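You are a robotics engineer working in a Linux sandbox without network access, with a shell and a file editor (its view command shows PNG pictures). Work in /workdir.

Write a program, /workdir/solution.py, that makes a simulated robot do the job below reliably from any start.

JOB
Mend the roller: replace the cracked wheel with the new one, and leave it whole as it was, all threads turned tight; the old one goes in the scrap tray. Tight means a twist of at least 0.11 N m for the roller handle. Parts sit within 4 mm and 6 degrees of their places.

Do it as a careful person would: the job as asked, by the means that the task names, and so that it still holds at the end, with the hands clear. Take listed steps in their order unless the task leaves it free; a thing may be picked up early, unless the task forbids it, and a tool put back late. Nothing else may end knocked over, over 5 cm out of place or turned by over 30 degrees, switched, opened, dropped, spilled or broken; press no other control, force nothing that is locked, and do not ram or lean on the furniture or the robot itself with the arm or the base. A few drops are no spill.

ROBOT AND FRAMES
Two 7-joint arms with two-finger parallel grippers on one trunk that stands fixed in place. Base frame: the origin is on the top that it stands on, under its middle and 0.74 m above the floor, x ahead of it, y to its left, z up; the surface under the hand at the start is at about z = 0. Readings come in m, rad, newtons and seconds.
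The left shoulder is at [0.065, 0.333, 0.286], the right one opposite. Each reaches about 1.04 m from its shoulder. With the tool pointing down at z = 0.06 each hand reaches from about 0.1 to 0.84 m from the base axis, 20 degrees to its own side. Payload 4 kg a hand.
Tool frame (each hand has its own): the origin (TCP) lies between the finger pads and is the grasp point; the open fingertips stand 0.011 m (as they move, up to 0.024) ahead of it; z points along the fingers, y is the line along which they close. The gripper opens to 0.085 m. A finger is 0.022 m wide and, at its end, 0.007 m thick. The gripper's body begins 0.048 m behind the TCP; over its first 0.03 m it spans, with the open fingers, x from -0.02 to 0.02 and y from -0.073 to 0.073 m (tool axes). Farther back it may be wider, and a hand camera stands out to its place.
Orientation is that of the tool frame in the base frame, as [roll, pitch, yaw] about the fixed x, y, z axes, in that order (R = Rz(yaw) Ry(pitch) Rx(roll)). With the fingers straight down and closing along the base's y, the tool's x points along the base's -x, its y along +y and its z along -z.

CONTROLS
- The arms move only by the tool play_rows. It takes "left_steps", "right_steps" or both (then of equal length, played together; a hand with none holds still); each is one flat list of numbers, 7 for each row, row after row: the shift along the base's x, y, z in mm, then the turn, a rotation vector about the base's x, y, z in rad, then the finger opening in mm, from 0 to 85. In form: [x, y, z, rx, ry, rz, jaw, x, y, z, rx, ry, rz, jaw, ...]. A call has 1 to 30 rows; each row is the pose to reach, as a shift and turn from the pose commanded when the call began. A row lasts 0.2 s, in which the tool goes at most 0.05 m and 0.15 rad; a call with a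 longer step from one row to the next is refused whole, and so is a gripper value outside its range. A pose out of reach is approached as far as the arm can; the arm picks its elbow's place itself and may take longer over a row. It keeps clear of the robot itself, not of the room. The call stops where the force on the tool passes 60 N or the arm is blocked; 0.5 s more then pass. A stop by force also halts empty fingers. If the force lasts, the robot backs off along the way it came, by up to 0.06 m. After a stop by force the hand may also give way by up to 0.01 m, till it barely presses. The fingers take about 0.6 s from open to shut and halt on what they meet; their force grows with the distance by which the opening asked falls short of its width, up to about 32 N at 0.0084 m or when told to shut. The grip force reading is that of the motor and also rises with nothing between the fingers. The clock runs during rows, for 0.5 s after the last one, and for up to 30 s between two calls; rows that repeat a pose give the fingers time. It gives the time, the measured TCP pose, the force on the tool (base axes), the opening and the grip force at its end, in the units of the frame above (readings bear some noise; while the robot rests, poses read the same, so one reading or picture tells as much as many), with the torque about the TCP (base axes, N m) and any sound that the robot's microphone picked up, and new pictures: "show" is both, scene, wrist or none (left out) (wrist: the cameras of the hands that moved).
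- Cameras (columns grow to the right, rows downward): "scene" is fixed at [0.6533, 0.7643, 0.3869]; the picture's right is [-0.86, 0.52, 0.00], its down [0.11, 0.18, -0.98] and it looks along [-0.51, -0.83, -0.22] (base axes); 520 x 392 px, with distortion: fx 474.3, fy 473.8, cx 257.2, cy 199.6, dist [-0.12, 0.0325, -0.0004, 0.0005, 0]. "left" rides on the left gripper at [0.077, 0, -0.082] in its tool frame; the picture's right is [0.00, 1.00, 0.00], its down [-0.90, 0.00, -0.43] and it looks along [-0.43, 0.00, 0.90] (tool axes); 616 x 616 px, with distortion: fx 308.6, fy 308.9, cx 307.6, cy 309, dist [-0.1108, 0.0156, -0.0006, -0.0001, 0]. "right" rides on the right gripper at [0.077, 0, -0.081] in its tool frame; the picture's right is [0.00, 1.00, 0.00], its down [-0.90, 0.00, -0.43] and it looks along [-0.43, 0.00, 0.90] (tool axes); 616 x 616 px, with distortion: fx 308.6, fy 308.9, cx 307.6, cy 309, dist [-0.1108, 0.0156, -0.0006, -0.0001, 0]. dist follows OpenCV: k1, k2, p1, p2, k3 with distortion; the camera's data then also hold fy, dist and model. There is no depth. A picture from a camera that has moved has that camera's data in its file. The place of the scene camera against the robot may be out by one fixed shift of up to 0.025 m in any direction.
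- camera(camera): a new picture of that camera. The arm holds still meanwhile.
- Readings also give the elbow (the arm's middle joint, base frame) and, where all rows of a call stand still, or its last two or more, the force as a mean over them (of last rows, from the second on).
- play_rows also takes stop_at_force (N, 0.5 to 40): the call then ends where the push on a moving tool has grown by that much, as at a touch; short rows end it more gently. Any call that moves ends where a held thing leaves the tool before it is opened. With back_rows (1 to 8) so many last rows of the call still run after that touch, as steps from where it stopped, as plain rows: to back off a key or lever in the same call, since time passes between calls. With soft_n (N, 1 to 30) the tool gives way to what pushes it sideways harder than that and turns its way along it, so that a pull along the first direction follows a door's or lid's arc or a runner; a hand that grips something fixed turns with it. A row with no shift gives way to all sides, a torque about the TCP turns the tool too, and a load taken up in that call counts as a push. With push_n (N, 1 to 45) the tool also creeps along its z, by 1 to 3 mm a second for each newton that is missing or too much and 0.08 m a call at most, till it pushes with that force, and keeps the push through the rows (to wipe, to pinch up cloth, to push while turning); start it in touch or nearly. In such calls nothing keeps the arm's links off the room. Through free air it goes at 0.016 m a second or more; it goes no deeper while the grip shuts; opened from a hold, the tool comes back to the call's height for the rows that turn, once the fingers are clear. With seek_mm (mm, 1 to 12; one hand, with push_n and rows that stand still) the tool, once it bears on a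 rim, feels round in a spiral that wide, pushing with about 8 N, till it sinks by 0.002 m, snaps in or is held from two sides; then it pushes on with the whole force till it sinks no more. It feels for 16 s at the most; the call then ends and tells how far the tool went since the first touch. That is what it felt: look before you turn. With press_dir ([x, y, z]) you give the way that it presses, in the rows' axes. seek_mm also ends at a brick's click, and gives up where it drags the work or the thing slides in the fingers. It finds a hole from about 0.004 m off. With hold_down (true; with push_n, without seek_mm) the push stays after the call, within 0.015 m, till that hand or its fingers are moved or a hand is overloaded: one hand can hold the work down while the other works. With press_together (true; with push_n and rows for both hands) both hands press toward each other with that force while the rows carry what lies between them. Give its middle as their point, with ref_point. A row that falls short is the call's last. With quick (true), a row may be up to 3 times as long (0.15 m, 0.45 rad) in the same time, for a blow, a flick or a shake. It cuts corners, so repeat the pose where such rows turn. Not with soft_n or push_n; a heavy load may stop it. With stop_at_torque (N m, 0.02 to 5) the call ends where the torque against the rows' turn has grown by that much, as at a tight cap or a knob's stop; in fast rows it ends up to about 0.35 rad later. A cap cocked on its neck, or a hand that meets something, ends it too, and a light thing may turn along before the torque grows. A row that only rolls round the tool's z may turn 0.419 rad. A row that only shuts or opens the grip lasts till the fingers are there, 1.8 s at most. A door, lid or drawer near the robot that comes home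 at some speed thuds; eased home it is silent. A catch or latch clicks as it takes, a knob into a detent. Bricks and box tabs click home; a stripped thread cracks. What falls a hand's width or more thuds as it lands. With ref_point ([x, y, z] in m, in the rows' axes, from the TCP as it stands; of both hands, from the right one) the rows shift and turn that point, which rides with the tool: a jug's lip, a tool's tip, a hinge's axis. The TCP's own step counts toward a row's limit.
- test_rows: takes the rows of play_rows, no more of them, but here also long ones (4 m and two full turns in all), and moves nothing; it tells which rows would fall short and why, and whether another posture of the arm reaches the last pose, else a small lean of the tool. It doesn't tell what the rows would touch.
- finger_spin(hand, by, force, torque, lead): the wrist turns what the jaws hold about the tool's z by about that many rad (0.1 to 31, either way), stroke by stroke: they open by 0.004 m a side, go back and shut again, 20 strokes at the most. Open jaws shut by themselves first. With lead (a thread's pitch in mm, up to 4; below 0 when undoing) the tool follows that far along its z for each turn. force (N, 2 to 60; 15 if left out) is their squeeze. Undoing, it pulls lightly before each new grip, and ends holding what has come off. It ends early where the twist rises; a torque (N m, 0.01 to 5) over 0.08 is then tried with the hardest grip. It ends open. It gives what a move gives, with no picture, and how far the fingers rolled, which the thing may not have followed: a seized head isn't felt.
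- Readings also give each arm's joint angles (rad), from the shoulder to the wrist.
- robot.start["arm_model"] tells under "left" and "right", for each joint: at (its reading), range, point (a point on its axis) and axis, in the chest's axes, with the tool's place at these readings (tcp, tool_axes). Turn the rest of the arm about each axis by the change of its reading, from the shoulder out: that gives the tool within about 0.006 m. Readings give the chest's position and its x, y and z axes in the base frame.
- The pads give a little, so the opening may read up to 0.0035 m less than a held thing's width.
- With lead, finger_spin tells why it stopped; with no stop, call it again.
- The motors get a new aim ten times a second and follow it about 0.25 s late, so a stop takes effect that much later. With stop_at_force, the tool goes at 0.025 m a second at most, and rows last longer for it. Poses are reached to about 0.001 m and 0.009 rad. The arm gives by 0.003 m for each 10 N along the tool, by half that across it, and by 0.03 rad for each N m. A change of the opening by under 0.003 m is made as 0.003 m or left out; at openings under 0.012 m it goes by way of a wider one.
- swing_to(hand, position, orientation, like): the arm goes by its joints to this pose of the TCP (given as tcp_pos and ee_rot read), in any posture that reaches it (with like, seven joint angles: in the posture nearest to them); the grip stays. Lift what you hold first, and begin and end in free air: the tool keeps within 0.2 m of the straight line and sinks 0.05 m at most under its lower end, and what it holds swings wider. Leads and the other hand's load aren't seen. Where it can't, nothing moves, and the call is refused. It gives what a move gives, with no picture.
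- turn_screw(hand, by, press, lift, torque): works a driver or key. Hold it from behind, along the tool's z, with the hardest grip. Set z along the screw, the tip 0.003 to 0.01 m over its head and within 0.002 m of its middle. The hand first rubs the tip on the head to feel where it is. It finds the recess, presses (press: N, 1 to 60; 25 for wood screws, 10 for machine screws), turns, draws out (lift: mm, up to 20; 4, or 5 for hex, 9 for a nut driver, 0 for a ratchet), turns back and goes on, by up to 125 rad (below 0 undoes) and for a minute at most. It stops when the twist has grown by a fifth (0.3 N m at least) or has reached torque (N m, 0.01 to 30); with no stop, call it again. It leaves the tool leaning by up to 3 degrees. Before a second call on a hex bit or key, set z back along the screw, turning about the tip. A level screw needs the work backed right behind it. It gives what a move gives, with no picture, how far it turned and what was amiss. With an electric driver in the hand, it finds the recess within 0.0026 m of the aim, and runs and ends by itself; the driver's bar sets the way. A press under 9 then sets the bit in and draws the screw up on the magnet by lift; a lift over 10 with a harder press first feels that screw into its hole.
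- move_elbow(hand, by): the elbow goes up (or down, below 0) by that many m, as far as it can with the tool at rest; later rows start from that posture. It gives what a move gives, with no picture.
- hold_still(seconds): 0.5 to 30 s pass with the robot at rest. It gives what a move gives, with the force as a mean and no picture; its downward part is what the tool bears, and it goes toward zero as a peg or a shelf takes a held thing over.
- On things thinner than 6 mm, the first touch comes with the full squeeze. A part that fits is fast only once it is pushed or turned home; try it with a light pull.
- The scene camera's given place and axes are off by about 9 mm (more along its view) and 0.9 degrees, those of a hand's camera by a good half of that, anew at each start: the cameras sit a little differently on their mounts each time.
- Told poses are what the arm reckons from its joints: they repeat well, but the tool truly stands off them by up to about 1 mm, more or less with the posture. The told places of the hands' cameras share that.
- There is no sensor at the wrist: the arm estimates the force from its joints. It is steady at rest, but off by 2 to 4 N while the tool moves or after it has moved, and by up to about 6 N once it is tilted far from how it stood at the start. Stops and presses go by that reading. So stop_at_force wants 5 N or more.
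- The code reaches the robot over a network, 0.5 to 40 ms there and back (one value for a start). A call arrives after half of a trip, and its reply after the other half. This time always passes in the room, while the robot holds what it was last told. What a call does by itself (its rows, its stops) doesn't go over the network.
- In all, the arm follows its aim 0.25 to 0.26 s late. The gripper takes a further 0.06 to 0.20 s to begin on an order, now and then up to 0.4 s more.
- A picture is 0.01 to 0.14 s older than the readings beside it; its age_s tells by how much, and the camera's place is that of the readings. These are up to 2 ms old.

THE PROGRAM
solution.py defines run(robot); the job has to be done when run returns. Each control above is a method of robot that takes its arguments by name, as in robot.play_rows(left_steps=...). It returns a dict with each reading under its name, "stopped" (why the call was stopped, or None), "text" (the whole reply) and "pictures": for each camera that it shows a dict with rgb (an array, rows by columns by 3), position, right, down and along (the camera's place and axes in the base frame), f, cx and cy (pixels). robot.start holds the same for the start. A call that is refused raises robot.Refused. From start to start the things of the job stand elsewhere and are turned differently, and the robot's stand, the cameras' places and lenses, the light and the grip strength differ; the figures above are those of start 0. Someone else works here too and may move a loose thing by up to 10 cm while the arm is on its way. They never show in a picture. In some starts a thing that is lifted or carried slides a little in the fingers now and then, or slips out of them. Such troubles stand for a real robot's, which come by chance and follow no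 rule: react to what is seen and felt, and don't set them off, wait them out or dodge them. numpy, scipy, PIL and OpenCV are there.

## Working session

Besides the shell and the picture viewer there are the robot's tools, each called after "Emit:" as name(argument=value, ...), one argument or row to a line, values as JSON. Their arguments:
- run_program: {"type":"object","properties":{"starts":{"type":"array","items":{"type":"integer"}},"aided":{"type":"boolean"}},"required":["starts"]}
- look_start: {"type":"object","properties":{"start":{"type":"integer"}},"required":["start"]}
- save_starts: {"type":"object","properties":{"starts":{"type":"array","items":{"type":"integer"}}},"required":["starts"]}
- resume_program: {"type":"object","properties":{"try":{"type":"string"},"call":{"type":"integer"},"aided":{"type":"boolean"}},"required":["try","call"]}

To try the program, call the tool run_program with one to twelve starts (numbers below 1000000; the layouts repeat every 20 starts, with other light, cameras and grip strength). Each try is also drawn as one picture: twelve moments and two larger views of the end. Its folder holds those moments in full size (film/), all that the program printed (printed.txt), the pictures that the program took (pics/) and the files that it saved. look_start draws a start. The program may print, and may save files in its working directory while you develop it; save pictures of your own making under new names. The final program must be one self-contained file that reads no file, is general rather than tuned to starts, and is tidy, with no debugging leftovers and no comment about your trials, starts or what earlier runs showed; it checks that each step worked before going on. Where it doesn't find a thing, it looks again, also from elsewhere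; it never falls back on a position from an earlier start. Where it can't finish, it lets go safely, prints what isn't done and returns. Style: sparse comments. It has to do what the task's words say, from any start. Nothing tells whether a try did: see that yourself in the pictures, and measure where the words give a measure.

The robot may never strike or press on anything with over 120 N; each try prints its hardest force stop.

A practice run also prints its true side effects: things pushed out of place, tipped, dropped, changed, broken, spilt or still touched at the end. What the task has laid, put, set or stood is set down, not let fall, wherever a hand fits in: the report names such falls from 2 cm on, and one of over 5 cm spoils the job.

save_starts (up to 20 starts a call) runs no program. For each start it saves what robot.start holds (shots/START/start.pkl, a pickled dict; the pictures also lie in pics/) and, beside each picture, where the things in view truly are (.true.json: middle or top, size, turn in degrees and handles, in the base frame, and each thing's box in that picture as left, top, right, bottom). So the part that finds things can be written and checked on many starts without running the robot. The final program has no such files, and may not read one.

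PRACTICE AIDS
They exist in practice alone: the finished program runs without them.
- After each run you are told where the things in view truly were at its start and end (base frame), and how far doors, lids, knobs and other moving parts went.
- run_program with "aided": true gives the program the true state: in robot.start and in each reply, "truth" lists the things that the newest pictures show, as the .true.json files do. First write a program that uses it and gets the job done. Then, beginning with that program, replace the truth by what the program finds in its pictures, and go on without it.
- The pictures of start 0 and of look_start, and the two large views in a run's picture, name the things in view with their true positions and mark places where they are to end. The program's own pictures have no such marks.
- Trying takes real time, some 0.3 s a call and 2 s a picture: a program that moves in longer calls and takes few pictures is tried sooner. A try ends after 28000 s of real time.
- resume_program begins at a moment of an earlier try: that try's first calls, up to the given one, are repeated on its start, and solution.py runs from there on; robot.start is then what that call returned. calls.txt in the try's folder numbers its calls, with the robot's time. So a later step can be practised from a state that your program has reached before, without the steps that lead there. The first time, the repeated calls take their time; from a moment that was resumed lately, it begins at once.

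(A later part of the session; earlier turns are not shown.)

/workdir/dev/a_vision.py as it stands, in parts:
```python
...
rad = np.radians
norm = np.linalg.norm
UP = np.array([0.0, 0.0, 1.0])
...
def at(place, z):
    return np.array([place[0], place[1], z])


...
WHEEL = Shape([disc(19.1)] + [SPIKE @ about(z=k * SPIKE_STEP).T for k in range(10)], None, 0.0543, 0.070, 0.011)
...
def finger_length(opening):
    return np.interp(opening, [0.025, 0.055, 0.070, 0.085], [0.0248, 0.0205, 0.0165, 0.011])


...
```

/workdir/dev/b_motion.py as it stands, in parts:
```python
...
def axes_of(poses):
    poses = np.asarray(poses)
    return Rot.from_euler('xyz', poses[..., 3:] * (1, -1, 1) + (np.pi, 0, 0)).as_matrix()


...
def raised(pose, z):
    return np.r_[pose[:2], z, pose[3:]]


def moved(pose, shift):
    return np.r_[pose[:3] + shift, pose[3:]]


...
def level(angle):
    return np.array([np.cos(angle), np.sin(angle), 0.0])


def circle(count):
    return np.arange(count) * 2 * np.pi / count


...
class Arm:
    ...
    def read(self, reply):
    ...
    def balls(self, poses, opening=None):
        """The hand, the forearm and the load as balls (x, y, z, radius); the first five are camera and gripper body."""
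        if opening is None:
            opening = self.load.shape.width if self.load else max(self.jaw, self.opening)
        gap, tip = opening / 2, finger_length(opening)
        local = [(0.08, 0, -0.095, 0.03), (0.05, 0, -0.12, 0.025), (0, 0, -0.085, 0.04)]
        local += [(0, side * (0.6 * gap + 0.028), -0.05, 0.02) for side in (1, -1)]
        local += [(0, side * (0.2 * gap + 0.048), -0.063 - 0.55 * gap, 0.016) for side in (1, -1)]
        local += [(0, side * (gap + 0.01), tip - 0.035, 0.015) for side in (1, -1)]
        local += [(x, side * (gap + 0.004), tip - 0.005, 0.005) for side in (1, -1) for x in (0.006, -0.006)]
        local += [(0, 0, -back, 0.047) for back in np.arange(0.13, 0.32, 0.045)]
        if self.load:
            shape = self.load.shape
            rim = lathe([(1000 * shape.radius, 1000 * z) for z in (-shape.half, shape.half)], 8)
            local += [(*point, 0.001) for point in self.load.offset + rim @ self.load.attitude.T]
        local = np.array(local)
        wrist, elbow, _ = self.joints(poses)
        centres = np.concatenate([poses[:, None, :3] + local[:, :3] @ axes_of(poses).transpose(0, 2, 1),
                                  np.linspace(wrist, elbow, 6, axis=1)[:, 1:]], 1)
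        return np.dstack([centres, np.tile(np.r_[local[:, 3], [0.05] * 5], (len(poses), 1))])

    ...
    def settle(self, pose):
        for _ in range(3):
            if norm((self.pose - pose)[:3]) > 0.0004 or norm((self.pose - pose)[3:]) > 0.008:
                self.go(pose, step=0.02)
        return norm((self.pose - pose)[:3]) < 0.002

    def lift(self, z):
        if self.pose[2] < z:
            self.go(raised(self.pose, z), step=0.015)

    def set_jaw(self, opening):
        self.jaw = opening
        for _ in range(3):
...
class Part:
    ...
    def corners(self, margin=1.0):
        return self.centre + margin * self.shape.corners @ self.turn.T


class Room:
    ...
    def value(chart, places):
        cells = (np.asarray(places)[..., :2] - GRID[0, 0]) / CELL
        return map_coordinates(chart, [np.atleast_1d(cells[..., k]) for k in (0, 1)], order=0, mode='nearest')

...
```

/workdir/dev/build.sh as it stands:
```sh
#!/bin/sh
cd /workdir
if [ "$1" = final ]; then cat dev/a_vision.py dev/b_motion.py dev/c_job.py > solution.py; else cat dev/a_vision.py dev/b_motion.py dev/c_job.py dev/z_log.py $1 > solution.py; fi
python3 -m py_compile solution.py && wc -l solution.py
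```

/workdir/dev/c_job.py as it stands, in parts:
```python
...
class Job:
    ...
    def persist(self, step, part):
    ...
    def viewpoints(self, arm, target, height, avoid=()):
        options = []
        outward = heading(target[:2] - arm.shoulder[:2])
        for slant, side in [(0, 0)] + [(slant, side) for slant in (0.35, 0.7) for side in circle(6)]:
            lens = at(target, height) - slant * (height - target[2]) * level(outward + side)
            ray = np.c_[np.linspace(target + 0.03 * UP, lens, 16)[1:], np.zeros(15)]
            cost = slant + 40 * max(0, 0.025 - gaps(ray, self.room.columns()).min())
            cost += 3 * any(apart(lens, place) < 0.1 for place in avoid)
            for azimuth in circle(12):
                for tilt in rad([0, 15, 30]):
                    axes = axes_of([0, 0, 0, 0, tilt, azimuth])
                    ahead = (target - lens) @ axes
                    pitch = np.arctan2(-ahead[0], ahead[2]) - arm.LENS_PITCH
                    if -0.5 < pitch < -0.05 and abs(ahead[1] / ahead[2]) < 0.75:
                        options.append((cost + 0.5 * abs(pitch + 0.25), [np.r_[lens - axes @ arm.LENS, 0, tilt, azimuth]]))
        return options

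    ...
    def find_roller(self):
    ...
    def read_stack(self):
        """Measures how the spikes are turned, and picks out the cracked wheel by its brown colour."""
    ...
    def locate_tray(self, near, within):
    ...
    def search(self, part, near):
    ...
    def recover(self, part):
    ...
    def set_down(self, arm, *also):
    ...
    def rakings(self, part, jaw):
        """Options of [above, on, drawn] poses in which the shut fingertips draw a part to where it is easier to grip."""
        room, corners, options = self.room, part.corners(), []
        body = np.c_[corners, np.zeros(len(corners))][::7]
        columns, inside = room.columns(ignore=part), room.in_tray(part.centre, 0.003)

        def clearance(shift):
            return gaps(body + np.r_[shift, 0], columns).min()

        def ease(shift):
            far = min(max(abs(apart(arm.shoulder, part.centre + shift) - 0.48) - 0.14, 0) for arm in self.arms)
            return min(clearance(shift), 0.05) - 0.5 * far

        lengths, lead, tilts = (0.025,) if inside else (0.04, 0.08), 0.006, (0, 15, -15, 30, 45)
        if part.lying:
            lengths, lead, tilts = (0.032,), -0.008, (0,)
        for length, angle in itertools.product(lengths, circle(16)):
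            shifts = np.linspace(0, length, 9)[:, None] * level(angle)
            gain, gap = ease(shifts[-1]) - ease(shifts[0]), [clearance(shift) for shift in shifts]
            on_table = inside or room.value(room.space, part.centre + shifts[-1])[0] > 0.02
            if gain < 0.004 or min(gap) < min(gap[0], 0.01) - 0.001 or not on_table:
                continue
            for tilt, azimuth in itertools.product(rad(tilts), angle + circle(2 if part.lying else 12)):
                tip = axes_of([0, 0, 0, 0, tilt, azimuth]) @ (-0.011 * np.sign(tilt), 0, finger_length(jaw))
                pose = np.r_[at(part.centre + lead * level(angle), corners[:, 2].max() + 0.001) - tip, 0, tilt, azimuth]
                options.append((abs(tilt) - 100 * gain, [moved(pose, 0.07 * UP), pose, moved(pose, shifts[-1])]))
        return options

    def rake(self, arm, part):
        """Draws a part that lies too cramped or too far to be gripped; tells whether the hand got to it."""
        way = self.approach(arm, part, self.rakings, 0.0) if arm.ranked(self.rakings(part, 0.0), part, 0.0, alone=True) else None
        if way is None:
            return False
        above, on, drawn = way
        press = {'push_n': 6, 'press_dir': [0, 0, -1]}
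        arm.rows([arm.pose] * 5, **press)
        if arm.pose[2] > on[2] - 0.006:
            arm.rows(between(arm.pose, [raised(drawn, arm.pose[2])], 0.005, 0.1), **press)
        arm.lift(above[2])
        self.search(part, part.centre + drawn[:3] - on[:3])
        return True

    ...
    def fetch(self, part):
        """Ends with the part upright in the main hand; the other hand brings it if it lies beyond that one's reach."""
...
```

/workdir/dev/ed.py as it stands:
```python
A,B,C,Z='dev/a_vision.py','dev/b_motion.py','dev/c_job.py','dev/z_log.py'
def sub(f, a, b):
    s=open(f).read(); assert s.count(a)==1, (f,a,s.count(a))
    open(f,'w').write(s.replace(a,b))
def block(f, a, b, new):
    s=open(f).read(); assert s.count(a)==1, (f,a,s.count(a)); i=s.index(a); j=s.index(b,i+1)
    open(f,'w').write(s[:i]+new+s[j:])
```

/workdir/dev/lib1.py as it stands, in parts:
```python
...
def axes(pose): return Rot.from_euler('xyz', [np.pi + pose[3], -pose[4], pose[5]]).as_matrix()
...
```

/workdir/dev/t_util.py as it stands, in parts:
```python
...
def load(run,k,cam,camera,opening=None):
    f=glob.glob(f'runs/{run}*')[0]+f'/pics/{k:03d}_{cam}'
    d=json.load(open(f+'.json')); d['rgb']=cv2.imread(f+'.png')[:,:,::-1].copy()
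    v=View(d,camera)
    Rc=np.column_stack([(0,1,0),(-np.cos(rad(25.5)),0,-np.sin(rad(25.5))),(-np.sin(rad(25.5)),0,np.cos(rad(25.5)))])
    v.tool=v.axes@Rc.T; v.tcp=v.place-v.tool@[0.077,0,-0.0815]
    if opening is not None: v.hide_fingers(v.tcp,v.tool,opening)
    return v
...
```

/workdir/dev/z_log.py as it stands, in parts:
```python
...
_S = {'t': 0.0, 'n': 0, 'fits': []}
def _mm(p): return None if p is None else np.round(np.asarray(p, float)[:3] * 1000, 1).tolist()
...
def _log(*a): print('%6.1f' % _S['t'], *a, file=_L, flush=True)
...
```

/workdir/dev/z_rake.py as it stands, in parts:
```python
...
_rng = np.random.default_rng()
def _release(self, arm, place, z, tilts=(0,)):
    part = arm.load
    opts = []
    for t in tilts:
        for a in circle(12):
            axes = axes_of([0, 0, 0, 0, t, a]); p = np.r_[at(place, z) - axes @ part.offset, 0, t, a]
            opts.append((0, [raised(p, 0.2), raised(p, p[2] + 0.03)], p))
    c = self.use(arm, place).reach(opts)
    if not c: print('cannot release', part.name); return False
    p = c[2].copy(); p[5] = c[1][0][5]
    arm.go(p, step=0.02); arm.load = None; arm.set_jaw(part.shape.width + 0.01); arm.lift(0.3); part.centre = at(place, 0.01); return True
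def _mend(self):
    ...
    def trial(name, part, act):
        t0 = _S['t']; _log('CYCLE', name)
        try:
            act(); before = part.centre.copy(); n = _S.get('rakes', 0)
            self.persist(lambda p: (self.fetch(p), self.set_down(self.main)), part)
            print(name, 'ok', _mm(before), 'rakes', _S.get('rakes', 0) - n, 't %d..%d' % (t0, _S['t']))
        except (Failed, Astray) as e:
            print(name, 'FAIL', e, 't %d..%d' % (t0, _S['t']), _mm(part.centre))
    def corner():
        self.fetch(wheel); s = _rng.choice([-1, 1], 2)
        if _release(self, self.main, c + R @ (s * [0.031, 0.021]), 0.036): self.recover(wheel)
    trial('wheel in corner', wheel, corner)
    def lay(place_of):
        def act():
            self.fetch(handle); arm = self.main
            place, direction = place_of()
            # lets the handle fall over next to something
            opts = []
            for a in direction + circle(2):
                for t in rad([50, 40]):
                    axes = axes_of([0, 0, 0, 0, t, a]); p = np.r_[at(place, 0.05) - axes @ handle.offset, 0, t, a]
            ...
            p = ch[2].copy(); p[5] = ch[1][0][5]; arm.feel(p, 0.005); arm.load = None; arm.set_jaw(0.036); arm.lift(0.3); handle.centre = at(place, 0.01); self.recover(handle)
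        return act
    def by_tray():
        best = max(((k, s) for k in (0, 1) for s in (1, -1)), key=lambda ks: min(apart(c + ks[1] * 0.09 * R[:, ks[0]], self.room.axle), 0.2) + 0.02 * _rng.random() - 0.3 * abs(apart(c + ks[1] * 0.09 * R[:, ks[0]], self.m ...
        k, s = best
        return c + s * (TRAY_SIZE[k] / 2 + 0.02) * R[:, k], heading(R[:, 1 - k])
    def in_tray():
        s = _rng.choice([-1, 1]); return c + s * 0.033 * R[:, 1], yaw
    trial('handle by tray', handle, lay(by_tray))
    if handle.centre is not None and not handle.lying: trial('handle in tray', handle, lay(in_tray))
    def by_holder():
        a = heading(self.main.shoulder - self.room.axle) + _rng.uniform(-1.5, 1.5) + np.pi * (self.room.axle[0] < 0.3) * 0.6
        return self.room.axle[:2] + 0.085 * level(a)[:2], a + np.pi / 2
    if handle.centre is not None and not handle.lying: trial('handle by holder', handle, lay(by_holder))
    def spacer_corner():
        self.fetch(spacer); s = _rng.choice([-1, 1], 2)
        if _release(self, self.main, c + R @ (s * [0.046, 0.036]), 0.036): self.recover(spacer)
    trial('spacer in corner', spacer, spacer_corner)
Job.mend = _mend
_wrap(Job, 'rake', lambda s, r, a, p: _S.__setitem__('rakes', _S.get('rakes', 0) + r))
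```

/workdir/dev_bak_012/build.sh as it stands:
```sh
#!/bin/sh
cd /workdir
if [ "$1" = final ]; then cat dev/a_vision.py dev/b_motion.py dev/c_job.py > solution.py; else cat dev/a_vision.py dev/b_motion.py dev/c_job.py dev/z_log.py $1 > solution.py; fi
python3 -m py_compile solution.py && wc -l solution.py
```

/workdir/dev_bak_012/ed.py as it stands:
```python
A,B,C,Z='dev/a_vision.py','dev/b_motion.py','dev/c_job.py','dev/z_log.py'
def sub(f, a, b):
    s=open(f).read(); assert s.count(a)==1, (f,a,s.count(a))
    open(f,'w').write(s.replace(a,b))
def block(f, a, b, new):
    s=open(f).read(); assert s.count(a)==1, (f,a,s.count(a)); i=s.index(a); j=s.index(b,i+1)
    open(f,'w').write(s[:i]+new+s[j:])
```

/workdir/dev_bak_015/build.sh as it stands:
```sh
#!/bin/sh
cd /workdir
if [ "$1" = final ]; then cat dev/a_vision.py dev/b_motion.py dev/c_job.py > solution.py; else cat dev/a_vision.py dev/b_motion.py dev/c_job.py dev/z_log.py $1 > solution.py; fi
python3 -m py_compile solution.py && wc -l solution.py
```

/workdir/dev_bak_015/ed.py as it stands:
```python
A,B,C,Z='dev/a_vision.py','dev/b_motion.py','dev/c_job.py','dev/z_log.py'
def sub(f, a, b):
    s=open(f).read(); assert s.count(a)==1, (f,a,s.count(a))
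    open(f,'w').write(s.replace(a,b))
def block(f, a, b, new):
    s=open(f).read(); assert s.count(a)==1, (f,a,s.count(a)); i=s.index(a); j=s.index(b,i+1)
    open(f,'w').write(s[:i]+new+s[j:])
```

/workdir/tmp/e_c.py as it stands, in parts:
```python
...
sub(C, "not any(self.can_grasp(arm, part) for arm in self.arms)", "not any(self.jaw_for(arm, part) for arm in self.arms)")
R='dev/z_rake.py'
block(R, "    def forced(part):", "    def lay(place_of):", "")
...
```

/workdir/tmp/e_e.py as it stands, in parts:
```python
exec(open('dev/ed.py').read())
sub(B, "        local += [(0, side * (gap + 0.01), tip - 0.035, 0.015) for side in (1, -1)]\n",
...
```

View /workdir/runs/020_start0/body.png

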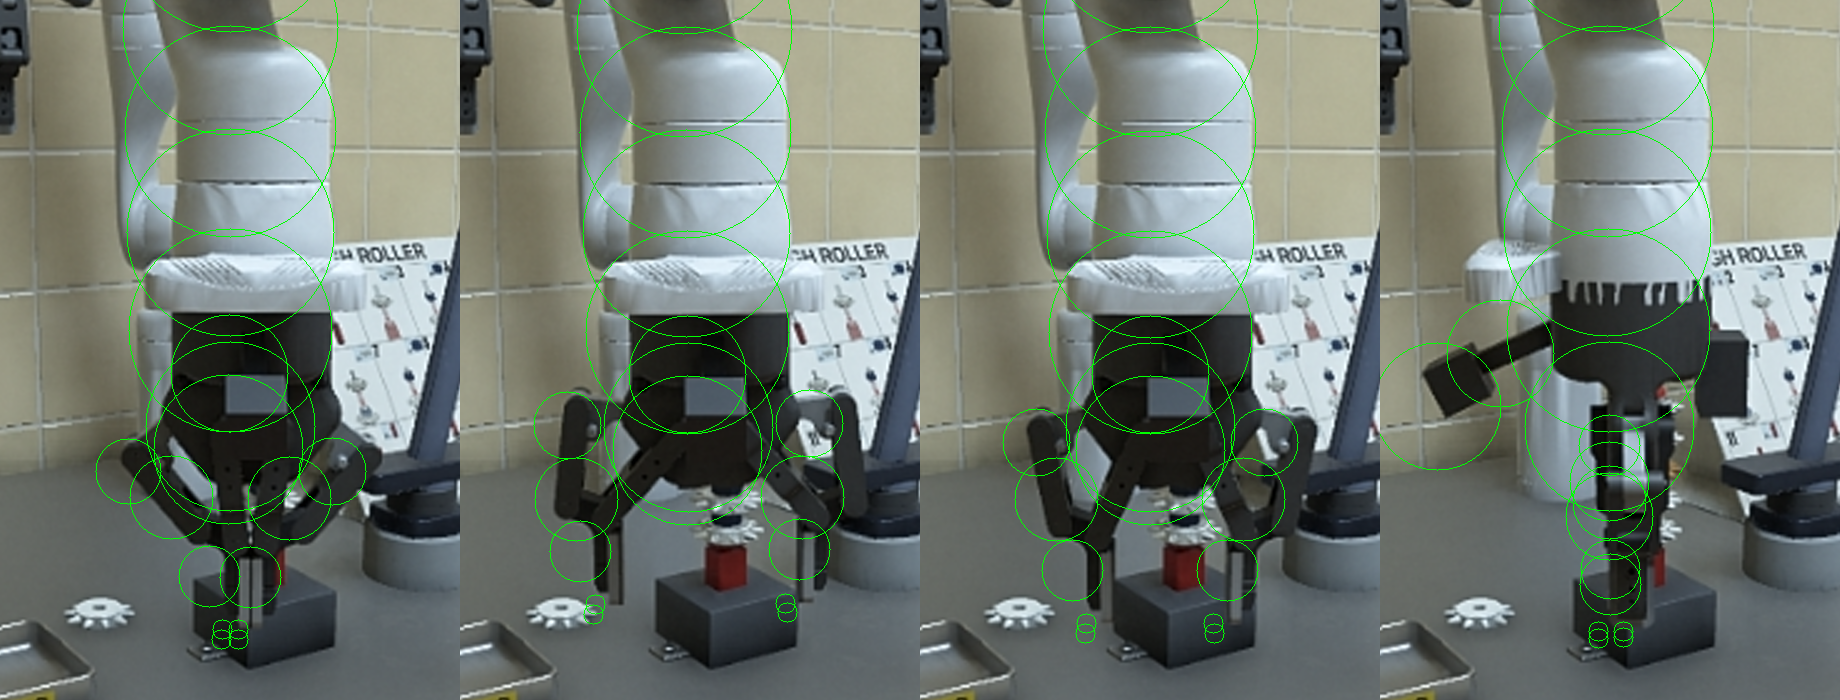

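```bash
cd /workdir && cat > tmp/e_f.py <<'EOF'
exec(open('dev/ed.py').read())
block(B, "        local = [(0.08, 0, -0.095, 0.03)", "        if self.load:\n            shape = self.load.shape", '''        local = [(0.08, 0, -0.095, 0.03), (0.05, 0, -0.12, 0.025), (0, 0, -0.085, 0.04)]
        pairs = [(0, 0.6 * gap + 0.028, -0.05, 0.02), (0, 0.2 * gap + 0.048, -0.063 - 0.55 * gap, 0.016),
                 (0, gap + 0.01, tip - 0.035, 0.015), (0.006, gap + 0.004, tip - 0.005, 0.005),
                 (-0.006, gap + 0.004, tip - 0.005, 0.005), (0.055, 0.024, -0.148, 0.022)]
        local += [(x, side * y, z, radius) for x, y, z, radius in pairs for side in (1, -1)]
        local += [(-0.036, 0, -0.103, 0.02)] + [(0, 0, -back, 0.047) for back in np.arange(0.13, 0.32, 0.045)]
''')
block(C, "        lengths, lead, tilts = (0.025,)", "    def rake(self, arm, part):", '''        for length, angle in itertools.product((0.028,) if inside else (0.032, 0.08), circle(16)):
            shifts = np.linspace(0, length, 9)[:, None] * level(angle)
            gain, gap = ease(shifts[-1]) - ease(shifts[0]), [clearance(shift) for shift in shifts]
            on_table = inside or room.value(room.space, part.centre + shifts[-1])[0] > 0.02
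            rolls = part.lying and abs(level(angle) @ part.turn[:, 2]) < 0.95
            if gain < 0.004 or min(gap) < min(gap[0], 0.01) - 0.001 or not on_table or (rolls and length > 0.04):
                continue
            # A part that rolls runs back under the fingertips, so it is touched with their leading edge.
            lead, tilts, sides = (-0.008, [0], 2) if rolls else (0.005, [0, 15, -15, 30, 45], 12)
            for tilt, azimuth in itertools.product(rad(tilts), angle + circle(sides)):
                tip = axes_of([0, 0, 0, 0, tilt, azimuth]) @ (-0.011 * np.sign(tilt), 0, finger_length(jaw))
                pose = np.r_[at(part.centre + lead * level(angle), corners[:, 2].max() + 0.001) - tip, 0, tilt, azimuth]
                options.append((abs(tilt) - 100 * gain, [moved(pose, 0.07 * UP), pose, moved(pose, shifts[-1])]))
        return options

''')
R='dev/z_rake.py'
s=open(R).read()
s=s.replace("    trial('wheel in corner', wheel, corner)\n","").replace("    trial('handle by tray', handle, lay(by_tray))\n","")
s=s.replace("    if handle.centre is not None and not handle.lying: trial('handle in tray', handle, lay(in_tray))\n","")
s=s.replace("    if handle.centre is not None and not handle.lying: trial('handle by holder', handle, lay(by_holder))\n","""    for _ in range(3):
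        if handle.centre is not None and not handle.lying: trial('handle by holder', handle, lay(by_holder))
    def near_holder(part):
        def act():
            self.fetch(part); a = _rng.uniform(0, 6.28)
            for a in a + circle(8):
                p = self.room.axle[:2] + (0.045 + part.shape.radius) * level(a)[:2]
                if _release(self, self.main, p, 0.06, rad([0, 20, 35])): self.recover(part); return
        return act
    for part in (wheel, spacer, wheel): trial(part.name + ' by holder', part, near_holder(part))
""").replace("    trial('spacer in corner', spacer, spacer_corner)\n","").replace("raised(p, p[2] + 0.03)], p))", "raised(p, p[2] + 0.003)], p))").replace("print('cannot release', part.name); ", "")
open('dev/z_rake2.py','w').write(s)
EOF
python3 tmp/e_f.py; dev/build.sh dev/z_rake2.py
```

```text
1683 solution.py
```

Emit:
run_program(
  starts=[21,27,32],
  aided=true,
)

```text
start 21: the program ran to its end; ended at 823 s after 601 calls; force stops 0; side effects: none; picture: runs/021_start21/film.png
truly, at the start (base frame, m): wheel middle [0.198, -0.05, 0.09], turned -90.0 degrees; spacer middle [0.198, -0.05, 0.102], turned -90.0 degrees; wheel middle [0.198, -0.05, 0.114], turned -90.0 degrees; spacer middle [0.198, -0.05, 0.126], turned -90.0 degrees; wheel middle [0.181, -0.189, 0.006], turned 82.0 degrees; spacer middle [0.198, -0.05, 0.149], turned -90.0 degrees; wheel middle [0.198, -0.05, 0.161], turned -90.0 degrees; spacer middle [0.198, -0.05, 0.173], turned -90.0 degrees; wheel middle [0.198, -0.05, 0.185], turned -90.0 degrees; roller handle middle [0.198, -0.05, 0.229], turned -90.0 degrees; cracked wheel middle [0.198, -0.05, 0.138], turned -90.0 degrees; scrap tray top [0.218, 0.17, 0.004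], turned -90.0 degrees; dough roller axle middle [0.198, -0.05, 0.107], turned -90.0 degrees; leaflet middle [0.561, -0.383, 0.133], turned -74.0 degrees; scrap tray middle [0.218, 0.17, 0.013], turned -90.0 degrees
truly, at the end (base frame, m): wheel middle [0.198, -0.05, 0.09], turned -90.0 degrees; spacer middle [0.198, -0.05, 0.102], turned -90.0 degrees; wheel middle [0.198, -0.05, 0.114], turned -90.0 degrees; spacer middle [0.198, -0.05, 0.126], turned -90.0 degrees; wheel middle [0.185, -0.201, 0.006], turned 60.0 degrees; spacer middle [0.198, -0.05, 0.15], turned -90.0 degrees; wheel middle [0.198, -0.05, 0.162], turned -90.0 degrees; spacer middle [0.377, 0.062, 0.006], turned -78.0 degrees; wheel middle [0.312, -0.179, 0.006], turned 18.0 degrees; roller handle middle [0.36, -0.05, 0.035], turned -165.0 degrees; cracked wheel middle [0.198, -0.05, 0.138], turned -90.0 degrees; scrap tray top [0.218, 0.17, 0.004], turned -90.0 degrees; dough roller axle middle [0.198, -0.05, 0.107], turned -89.0 degrees; leaflet middle [0.561, -0.383, 0.133], turned -74.0 degrees
handle by holder ok [165.8, -141.5, 13.8] rakes 0 t 223..319
handle by holder ok [172.3, -157.4, 13.8] rakes 1 t 319..480
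handle by holder ok [114.5, -43.2, 13.8] rakes 1 t 480..636
the wheel was not gripped squarely; looking again
wheel by holder ok [188.3, -128.0, 6.0] rakes 0 t 636..720
spacer by holder ok [376.6, 61.6, 6.1] rakes 0 t 720..757
wheel by holder ok [229.4, -125.3, 5.9] rakes 0 t 757..819
The roller is mended and the cracked wheel lies in the scrap tray.
END sim 822 cpu 53 pics 64

start 27: the program ran to its end; ended at 807 s after 575 calls; force stops 0; side effects: none; picture: runs/021_start27/film.png
truly, at the start (base frame, m): wheel middle [0.5, -0.052, 0.09], turned 0.0 degrees; spacer middle [0.5, -0.052, 0.102], turned 0.0 degrees; wheel middle [0.5, -0.052, 0.114], turned 0.0 degrees; spacer middle [0.5, -0.052, 0.126], turned 0.0 degrees; wheel middle [0.511, 0.058, 0.006], turned 113.0 degrees; spacer middle [0.5, -0.052, 0.149], turned 0.0 degrees; wheel middle [0.5, -0.052, 0.161], turned 0.0 degrees; spacer middle [0.5, -0.052, 0.173], turned 0.0 degrees; wheel middle [0.5, -0.052, 0.185], turned 0.0 degrees; roller handle middle [0.5, -0.052, 0.229], turned 0.0 degrees; cracked wheel middle [0.5, -0.052, 0.138], turned 0.0 degrees; scrap tray top [0.28, -0.032, 0.004], turned 0.0 degrees; dough roller axle middle [0.5, -0.052, 0.107], turned 0.0 degrees; scrap tray middle [0.28, -0.032, 0.013], turned 0.0 degrees
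truly, at the end (base frame, m): wheel middle [0.5, -0.052, 0.09], turned 1.0 degrees; spacer middle [0.5, -0.052, 0.102], turned 1.0 degrees; wheel middle [0.5, -0.052, 0.114], turned 1.0 degrees; spacer middle [0.5, -0.052, 0.126], turned 1.0 degrees; wheel middle [0.511, 0.058, 0.006], turned 113.0 degrees; spacer middle [0.5, -0.052, 0.15], turned 1.0 degrees; wheel middle [0.5, -0.052, 0.162], turned 1.0 degrees; spacer middle [0.662, -0.099, 0.006], turned 33.0 degrees; wheel middle [0.569, -0.193, 0.006], turned 132.0 degrees; roller handle middle [0.44, -0.194, 0.035], turned 145.0 degrees; cracked wheel middle [0.5, -0.052, 0.138], turned 1.0 degrees; scrap tray top [0.28, -0.032, 0.004], turned 0.0 degrees; dough roller axle middle [0.5, -0.052, 0.107], turned 1.0 degrees; scrap tray middle [0.28, -0.032, 0.013], turned 0.0 degrees
handle by holder ok [368.7, 3.3, 13.9] rakes 1 t 229..346
handle by holder ok [407.8, -56.9, 13.9] rakes 1 t 346..544
handle by holder ok [442.6, -128.5, 13.8] rakes 0 t 544..640
wheel by holder ok [428.6, 5.1, 5.9] rakes 0 t 640..703
spacer by holder ok [664.4, -97.9, 6.2] rakes 0 t 703..739
wheel by holder ok [421.8, -50.5, 6.0] rakes 0 t 739..804
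The roller is mended and the cracked wheel lies in the scrap tray.
END sim 807 cpu 68 pics 61

start 32: the program ran to its end; ended at 430 s after 311 calls; force stops 0; side effects: none; picture: runs/021_start32/film.png
truly, at the start (base frame, m): wheel middle [0.2, 0.052, 0.09], turned 180.0 degrees; spacer middle [0.2, 0.052, 0.102], turned 180.0 degrees; wheel middle [0.2, 0.052, 0.114], turned 180.0 degrees; spacer middle [0.2, 0.052, 0.126], turned 180.0 degrees; wheel middle [0.246, -0.058, 0.006], turned -113.0 degrees; spacer middle [0.2, 0.052, 0.149], turned 180.0 degrees; wheel middle [0.2, 0.052, 0.161], turned 180.0 degrees; spacer middle [0.2, 0.052, 0.173], turned 180.0 degrees; wheel middle [0.2, 0.052, 0.185], turned 180.0 degrees; roller handle middle [0.2, 0.052, 0.229], turned 180.0 degrees; cracked wheel middle [0.2, 0.052, 0.138], turned 180.0 degrees; scrap tray top [0.42, 0.032, 0.004], turned 180.0 degrees; dough roller axle middle [0.2, 0.052, 0.107], turned 180.0 degrees; scrap tray middle [0.42, 0.032, 0.013], turned 180.0 degrees
truly, at the end (base frame, m): wheel middle [0.2, 0.052, 0.09], turned -179.0 degrees; spacer middle [0.2, 0.052, 0.102], turned -179.0 degrees; wheel middle [0.2, 0.052, 0.114], turned -179.0 degrees; spacer middle [0.2, 0.052, 0.126], turned -179.0 degrees; wheel middle [0.247, -0.058, 0.006], turned -113.0 degrees; spacer middle [0.2, 0.052, 0.15], turned -179.0 degrees; wheel middle [0.2, 0.052, 0.162], turned -179.0 degrees; spacer middle [0.345, -0.146, 0.006], turned 159.0 degrees; wheel middle [0.313, 0.174, 0.006], turned -131.0 degrees; roller handle middle [0.241, -0.011, 0.014], turned 115.0 degrees; cracked wheel middle [0.2, 0.052, 0.138], turned -179.0 degrees; scrap tray top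 [0.42, 0.032, 0.004], turned 180.0 degrees; dough roller axle middle [0.2, 0.052, 0.107], turned -179.0 degrees; scrap tray middle [0.42, 0.032, 0.013], turned 180.0 degrees
handle by holder FAIL the handle is out of reach t 212..255 [241.3, -10.5, 13.8]
wheel by holder ok [137.0, 6.5, 5.9] rakes 0 t 255..321
spacer by holder ok [423.8, 206.4, 6.1] rakes 0 t 321..358
wheel by holder ok [156.6, 129.8, 5.9] rakes 0 t 358..426
The roller is mended and the cracked wheel lies in the scrap tray.
END sim 430 cpu 30 pics 33
```

```bash
cd /workdir && cat > dev/z_far.py <<'EOF'


def _mend(self):
    self.find_roller(); cracked = self.read_stack(); self.locate_tray(self.room.axle, 0.4)
    new = Part('new wheel', WHEEL, cracked.seat); self.search(new, self.room.axle); self.room.parts.append(new)
    real = self.rakings
    for goal in ((0.84, 0.0), (0.80, -0.2)):
        for _ in range(8):
            d = np.array(goal) - new.centre[:2]
            if norm(d) < 0.03: break
            sh = at(d / norm(d) * min(0.1, norm(d) * 1.1), 0)
            self.rakings = lambda p, jaw: [(abs(t), [moved(q, 0.07 * UP), q, moved(q, sh)]) for t in rad([0, 15, 30, 45]) for az in circle(12)
                 for q in [np.r_[at(p.centre, 0.013) - axes_of([0, 0, 0, 0, t, az]) @ (-0.011 * np.sign(t), 0, finger_length(0)), 0, t, az]]]
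            try:
                if not self.rake(self.main, new): print('no push'); break
            except Astray as e: self.recover(new)
        self.rakings = real
        print('pushed to', _mm(new.centre), _S['t']); _log('CYCLE')
        self.persist(lambda p: (self.fetch(p), self.set_down(self.main)), new); print('fetched', _S['t'])
Job.mend = _mend
EOF
dev/build.sh dev/z_far.py
```

```text
1633 solution.py
```

Emit:
run_program(
  starts=[46],
  aided=true,
)

```text
start 46: the program ran to its end; ended at 514 s after 409 calls; force stops 0; side effects: none; picture: runs/022_start46/film.png
truly, at the start (base frame, m): wheel middle [0.5, -0.052, 0.09], turned 0.0 degrees; spacer middle [0.5, -0.052, 0.102], turned 0.0 degrees; wheel middle [0.5, -0.052, 0.114], turned 0.0 degrees; spacer middle [0.5, -0.052, 0.126], turned 0.0 degrees; wheel middle [0.732, -0.018, 0.006], turned 19.0 degrees; spacer middle [0.5, -0.052, 0.149], turned 0.0 degrees; wheel middle [0.5, -0.052, 0.161], turned 0.0 degrees; spacer middle [0.5, -0.052, 0.173], turned 0.0 degrees; wheel middle [0.5, -0.052, 0.185], turned 0.0 degrees; roller handle middle [0.5, -0.052, 0.229], turned 0.0 degrees; cracked wheel middle [0.5, -0.052, 0.138], turned 0.0 degrees; scrap tray top [0.28, -0.032, 0.004], turned 0.0 degrees; dough roller axle middle [0.5, -0.052, 0.107], turned 0.0 degrees; scrap tray middle [0.28, -0.032, 0.013], turned 0.0 degrees
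truly, at the end (base frame, m): wheel middle [0.5, -0.052, 0.09], turned 0.0 degrees; spacer middle [0.5, -0.052, 0.102], turned 0.0 degrees; wheel middle [0.5, -0.052, 0.114], turned 0.0 degrees; spacer middle [0.5, -0.052, 0.126], turned 0.0 degrees; wheel middle [0.439, -0.193, 0.006], turned 36.0 degrees; spacer middle [0.5, -0.052, 0.149], turned 0.0 degrees; wheel middle [0.5, -0.052, 0.161], turned 0.0 degrees; spacer middle [0.5, -0.052, 0.173], turned 0.0 degrees; wheel middle [0.5, -0.052, 0.185], turned 0.0 degrees; roller handle middle [0.5, -0.052, 0.229], turned 0.0 degrees; cracked wheel middle [0.5, -0.052, 0.138], turned 0.0 degrees; scrap tray top [0.28, -0.032, 0.004], turned 0.0 degrees; dough roller axle middle [0.5, -0.052, 0.107], turned 0.0 degrees; scrap tray middle [0.28, -0.032, 0.013], turned 0.0 degrees
pushed to [731.3, -17.8, 5.9] 288.1
fetched 316.6
pushed to [791.0, -198.7, 5.9] 482.5
fetched 510.5
The roller is mended and the cracked wheel lies in the scrap tray.
END sim 514 cpu 62 pics 79
```

```bash
cd /workdir && f() { awk -v a=$2 -v b=$3 '$1>=a && $1<=b' runs/022_start$1/log.txt | grep -v "fit axle\|SEARCH" | sed 's/stopped in row \([0-9]*\).*\[\] /STOP /' | cut -c1-170; }; f 46 50 125 | head -30; echo; f 46 482 500
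```

```text
  60.6   reach r 192 c=0.21 [686.1, -45.2, 321.2] [-0.3, 15.0, 30.0] q=[0.5, 0.8, 0.2, 0.7, -0.2, 1.4, 0.2]
  61.3   fit rest new wheel 1 [731.0, -18.9, 5.9] yaw -16.6 tilt 0.2 q=0.70 | T wheel [732.0, -18.0, 6.0] -17 0
  61.3 RAKE ['right', 'new wheel']
  66.0   reach r 48 c=1.08 [726.3, -26.9, 108.4] [0.4, 44.8, 59.9] q=[-0.0, 1.0, -0.4, 1.4, -0.6, 0.4, 1.5]
  66.7   fit rest new wheel 1 [731.0, -18.9, 6.0] yaw 15.0 tilt 0.0 q=0.00 | T wheel [732.0, -18.0, 6.0] -17 0
  69.2   reach r 9 c=1.15 [726.3, -26.5, 108.6] [0.3, 45.1, 88.6] q=[-0.0, 1.2, -0.4, 0.9, -0.4, 1.1, 1.6]
  69.9   fit rest new wheel 1 [731.0, -18.9, 6.0] yaw 15.0 tilt 0.0 q=0.00 | T wheel [732.0, -18.0, 6.0] -17 0
  74.9   reach r 9 c=0.47 [725.4, -27.2, 127.9] [0.6, 44.7, -14.6] q=[1.2, 1.3, 1.3, 1.4, -1.0, 0.6, -0.3]
  75.6   fit rest new wheel 1 [731.0, -18.9, 6.0] yaw 6.0 tilt 0.0 q=0.00 | T wheel [732.0, -18.0, 6.0] -17 0
  79.7   reach r 9 c=0.11 [726.7, -27.0, 208.5] [0.5, 44.8, 59.9] q=[0.1, 0.8, -0.2, 1.3, -0.7, 0.6, 1.4]
  80.4   fit rest new wheel 1 [731.0, -18.9, 6.0] yaw 0.0 tilt 0.0 q=0.00 | T wheel [732.0, -18.0, 6.0] -17 0
  80.4 RECOVER ['new wheel']
  83.6   reach r 192 c=0.08 [684.9, -44.8, 320.9] [-0.2, 15.0, 30.2] q=[0.5, 0.8, 0.3, 0.7, -0.2, 1.4, 0.2]
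  85.8   fit rest new wheel 1 [731.0, -18.7, 5.9] yaw -16.2 tilt 0.2 q=0.68 | T wheel [732.0, -18.0, 6.0] -17 0
  88.9   reach r 192 c=0.35 [575.4, -94.6, 310.9] [0.3, 29.9, 30.1] q=[0.6, 0.3, 0.2, 1.6, -0.2, 0.7, 0.3]
  89.6   fit rest new wheel 1 [731.4, -17.7, 5.9] yaw -16.5 tilt 0.4 q=0.92 | T wheel [732.0, -18.0, 6.0] -17 0
  89.6 RAKE ['right', 'new wheel']
  94.0   reach r 48 c=1.08 [726.7, -26.2, 108.9] [-0.1, 45.3, 60.0] q=[0.0, 1.0, -0.4, 1.4, -0.8, 0.4, 1.6]
  94.7   fit rest new wheel 1 [731.4, -17.7, 6.0] yaw 12.0 tilt 0.0 q=0.00 | T wheel [732.0, -18.0, 6.0] -17 0
  97.3   reach r 9 c=1.16 [726.9, -26.1, 108.8] [-0.0, 45.5, 88.4] q=[0.0, 1.2, -0.3, 0.9, -0.6, 1.1, 1.7]
  98.0   fit rest new wheel 1 [731.4, -17.7, 6.0] yaw 3.0 tilt 0.0 q=0.00 | T wheel [732.0, -18.0, 6.0] -17 0
 103.1   reach r 9 c=0.46 [726.3, -25.7, 129.0] [-0.2, 45.0, -14.3] q=[1.2, 1.3, 1.4, 1.4, -1.0, 0.7, -0.3]
 103.8   fit rest new wheel 1 [731.4, -17.7, 6.0] yaw 0.0 tilt 0.0 q=0.00 | T wheel [732.0, -18.0, 6.0] -17 0
 107.9   reach r 9 c=0.11 [726.6, -26.2, 208.8] [-0.3, 45.2, 60.1] q=[0.1, 0.8, -0.2, 1.3, -0.8, 0.6, 1.4]
 108.6   fit rest new wheel 1 [731.4, -17.7, 6.0] yaw 0.0 tilt 0.0 q=0.00 | T wheel [732.0, -18.0, 6.0] -17 0
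 108.6 RECOVER ['new wheel']
 111.8   reach r 192 c=0.08 [685.7, -44.0, 321.1] [0.3, 15.1, 30.0] q=[0.5, 0.8, 0.3, 0.7, -0.3, 1.4, 0.2]
 114.0   fit rest new wheel 1 [731.1, -18.8, 6.0] yaw -16.8 tilt 0.1 q=0.68 | T wheel [732.0, -18.0, 6.0] -17 0
 116.8   reach r 192 c=0.35 [574.7, -94.2, 311.1] [0.1, 30.0, 29.8] q=[0.7, 0.3, 0.4, 1.7, -0.3, 0.7, 0.3]
 117.5   fit rest new wheel 1 [731.2, -18.1, 5.9] yaw -16.7 tilt 0.5 q=0.90 | T wheel [732.0, -18.0, 6.0] -17 0

 482.5   fit rest new wheel 1 [791.0, -198.7, 5.9] yaw -3.9 tilt 0.5 q=0.83 | T wheel [791.0, -199.0, 6.0] -4 0
 482.5 CYCLE
 486.8   reach r 70 c=0.58 [787.0, -198.7, 97.9] [-0.0, 11.0, -4.1] q=[0.3, 1.1, 0.2, 0.7, -0.2, 1.2, -0.2]
 487.5   fit rest new wheel 1 [790.9, -198.3, 5.5] yaw -4.1 tilt 1.0 q=0.59 | T wheel [791.0, -199.0, 6.0] -4 0
 489.3   reach r 70 c=0.58 [787.9, -197.8, 98.5] [-0.0, 11.1, -4.0] q=[0.3, 1.1, 0.2, 0.7, -0.2, 1.2, -0.2]
 495.5   grip 54.4 [787.5, -198.5, 22.7] [0.3, 10.7, -4.4]
 496.6 SET_DOWN ['right']
```

```bash
cd /workdir && cat > tmp/e_g.py <<'EOF'
exec(open('dev/ed.py').read())
sub(C, '''                tip = axes_of([0, 0, 0, 0, tilt, azimuth]) @ (-0.011 * np.sign(tilt), 0, finger_length(jaw))
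''', '''                axes = axes_of([0, 0, 0, 0, tilt, azimuth])
                tip = axes @ (-0.011 * np.sign(tilt), 0, finger_length(jaw))
''')
sub(C, "[moved(pose, 0.07 * UP), pose, moved(pose, shifts[-1])]", "[moved(pose, -0.08 * axes[:, 2]), pose, moved(pose, shifts[-1])]")
sub('dev/z_far.py', "moved(q, 0.07 * UP)", "moved(q, -0.08 * axes_of(q)[:, 2])")
sub('dev/z_far.py', "((0.84, 0.0), (0.80, -0.2))", "((0.86, 0.0),)")
EOF
python3 tmp/e_g.py; dev/build.sh dev/z_far.py
```

```text
1634 solution.py
```

Emit:
run_program(
  starts=[46],
  aided=true,
)

```text
start 46: the program ran to its end; ended at 271 s after 177 calls; force stops 0; side effects: none; picture: runs/023_start46/film.png
truly, at the start (base frame, m): wheel middle [0.5, -0.052, 0.09], turned 0.0 degrees; spacer middle [0.5, -0.052, 0.102], turned 0.0 degrees; wheel middle [0.5, -0.052, 0.114], turned 0.0 degrees; spacer middle [0.5, -0.052, 0.126], turned 0.0 degrees; wheel middle [0.732, -0.018, 0.006], turned 19.0 degrees; spacer middle [0.5, -0.052, 0.149], turned 0.0 degrees; wheel middle [0.5, -0.052, 0.161], turned 0.0 degrees; spacer middle [0.5, -0.052, 0.173], turned 0.0 degrees; wheel middle [0.5, -0.052, 0.185], turned 0.0 degrees; roller handle middle [0.5, -0.052, 0.229], turned 0.0 degrees; cracked wheel middle [0.5, -0.052, 0.138], turned 0.0 degrees; scrap tray top [0.28, -0.032, 0.004], turned 0.0 degrees; dough roller axle middle [0.5, -0.052, 0.107], turned 0.0 degrees; scrap tray middle [0.28, -0.032, 0.013], turned 0.0 degrees
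truly, at the end (base frame, m): wheel middle [0.5, -0.052, 0.09], turned 0.0 degrees; spacer middle [0.5, -0.052, 0.102], turned 0.0 degrees; wheel middle [0.5, -0.052, 0.114], turned 0.0 degrees; spacer middle [0.5, -0.052, 0.126], turned 0.0 degrees; wheel middle [0.44, -0.194, 0.006], turned -6.0 degrees; spacer middle [0.5, -0.052, 0.149], turned 0.0 degrees; wheel middle [0.5, -0.052, 0.161], turned 0.0 degrees; spacer middle [0.5, -0.052, 0.173], turned 0.0 degrees; wheel middle [0.5, -0.052, 0.185], turned 0.0 degrees; roller handle middle [0.5, -0.052, 0.229], turned 0.0 degrees; cracked wheel middle [0.5, -0.052, 0.138], turned 0.0 degrees; scrap tray top [0.28, -0.032, 0.004], turned 0.0 degrees; dough roller axle middle [0.5, -0.052, 0.107], turned 0.0 degrees; scrap tray middle [0.28, -0.032, 0.013], turned 0.0 degrees
pushed to [859.2, 1.3, 5.9] 113.7
fetched 267.5
The roller is mended and the cracked wheel lies in the scrap tray.
END sim 271 cpu 44 pics 25
```

```bash
cd /workdir && dev/build.sh dev/z_stress.py
```

```text
1673 solution.py
```

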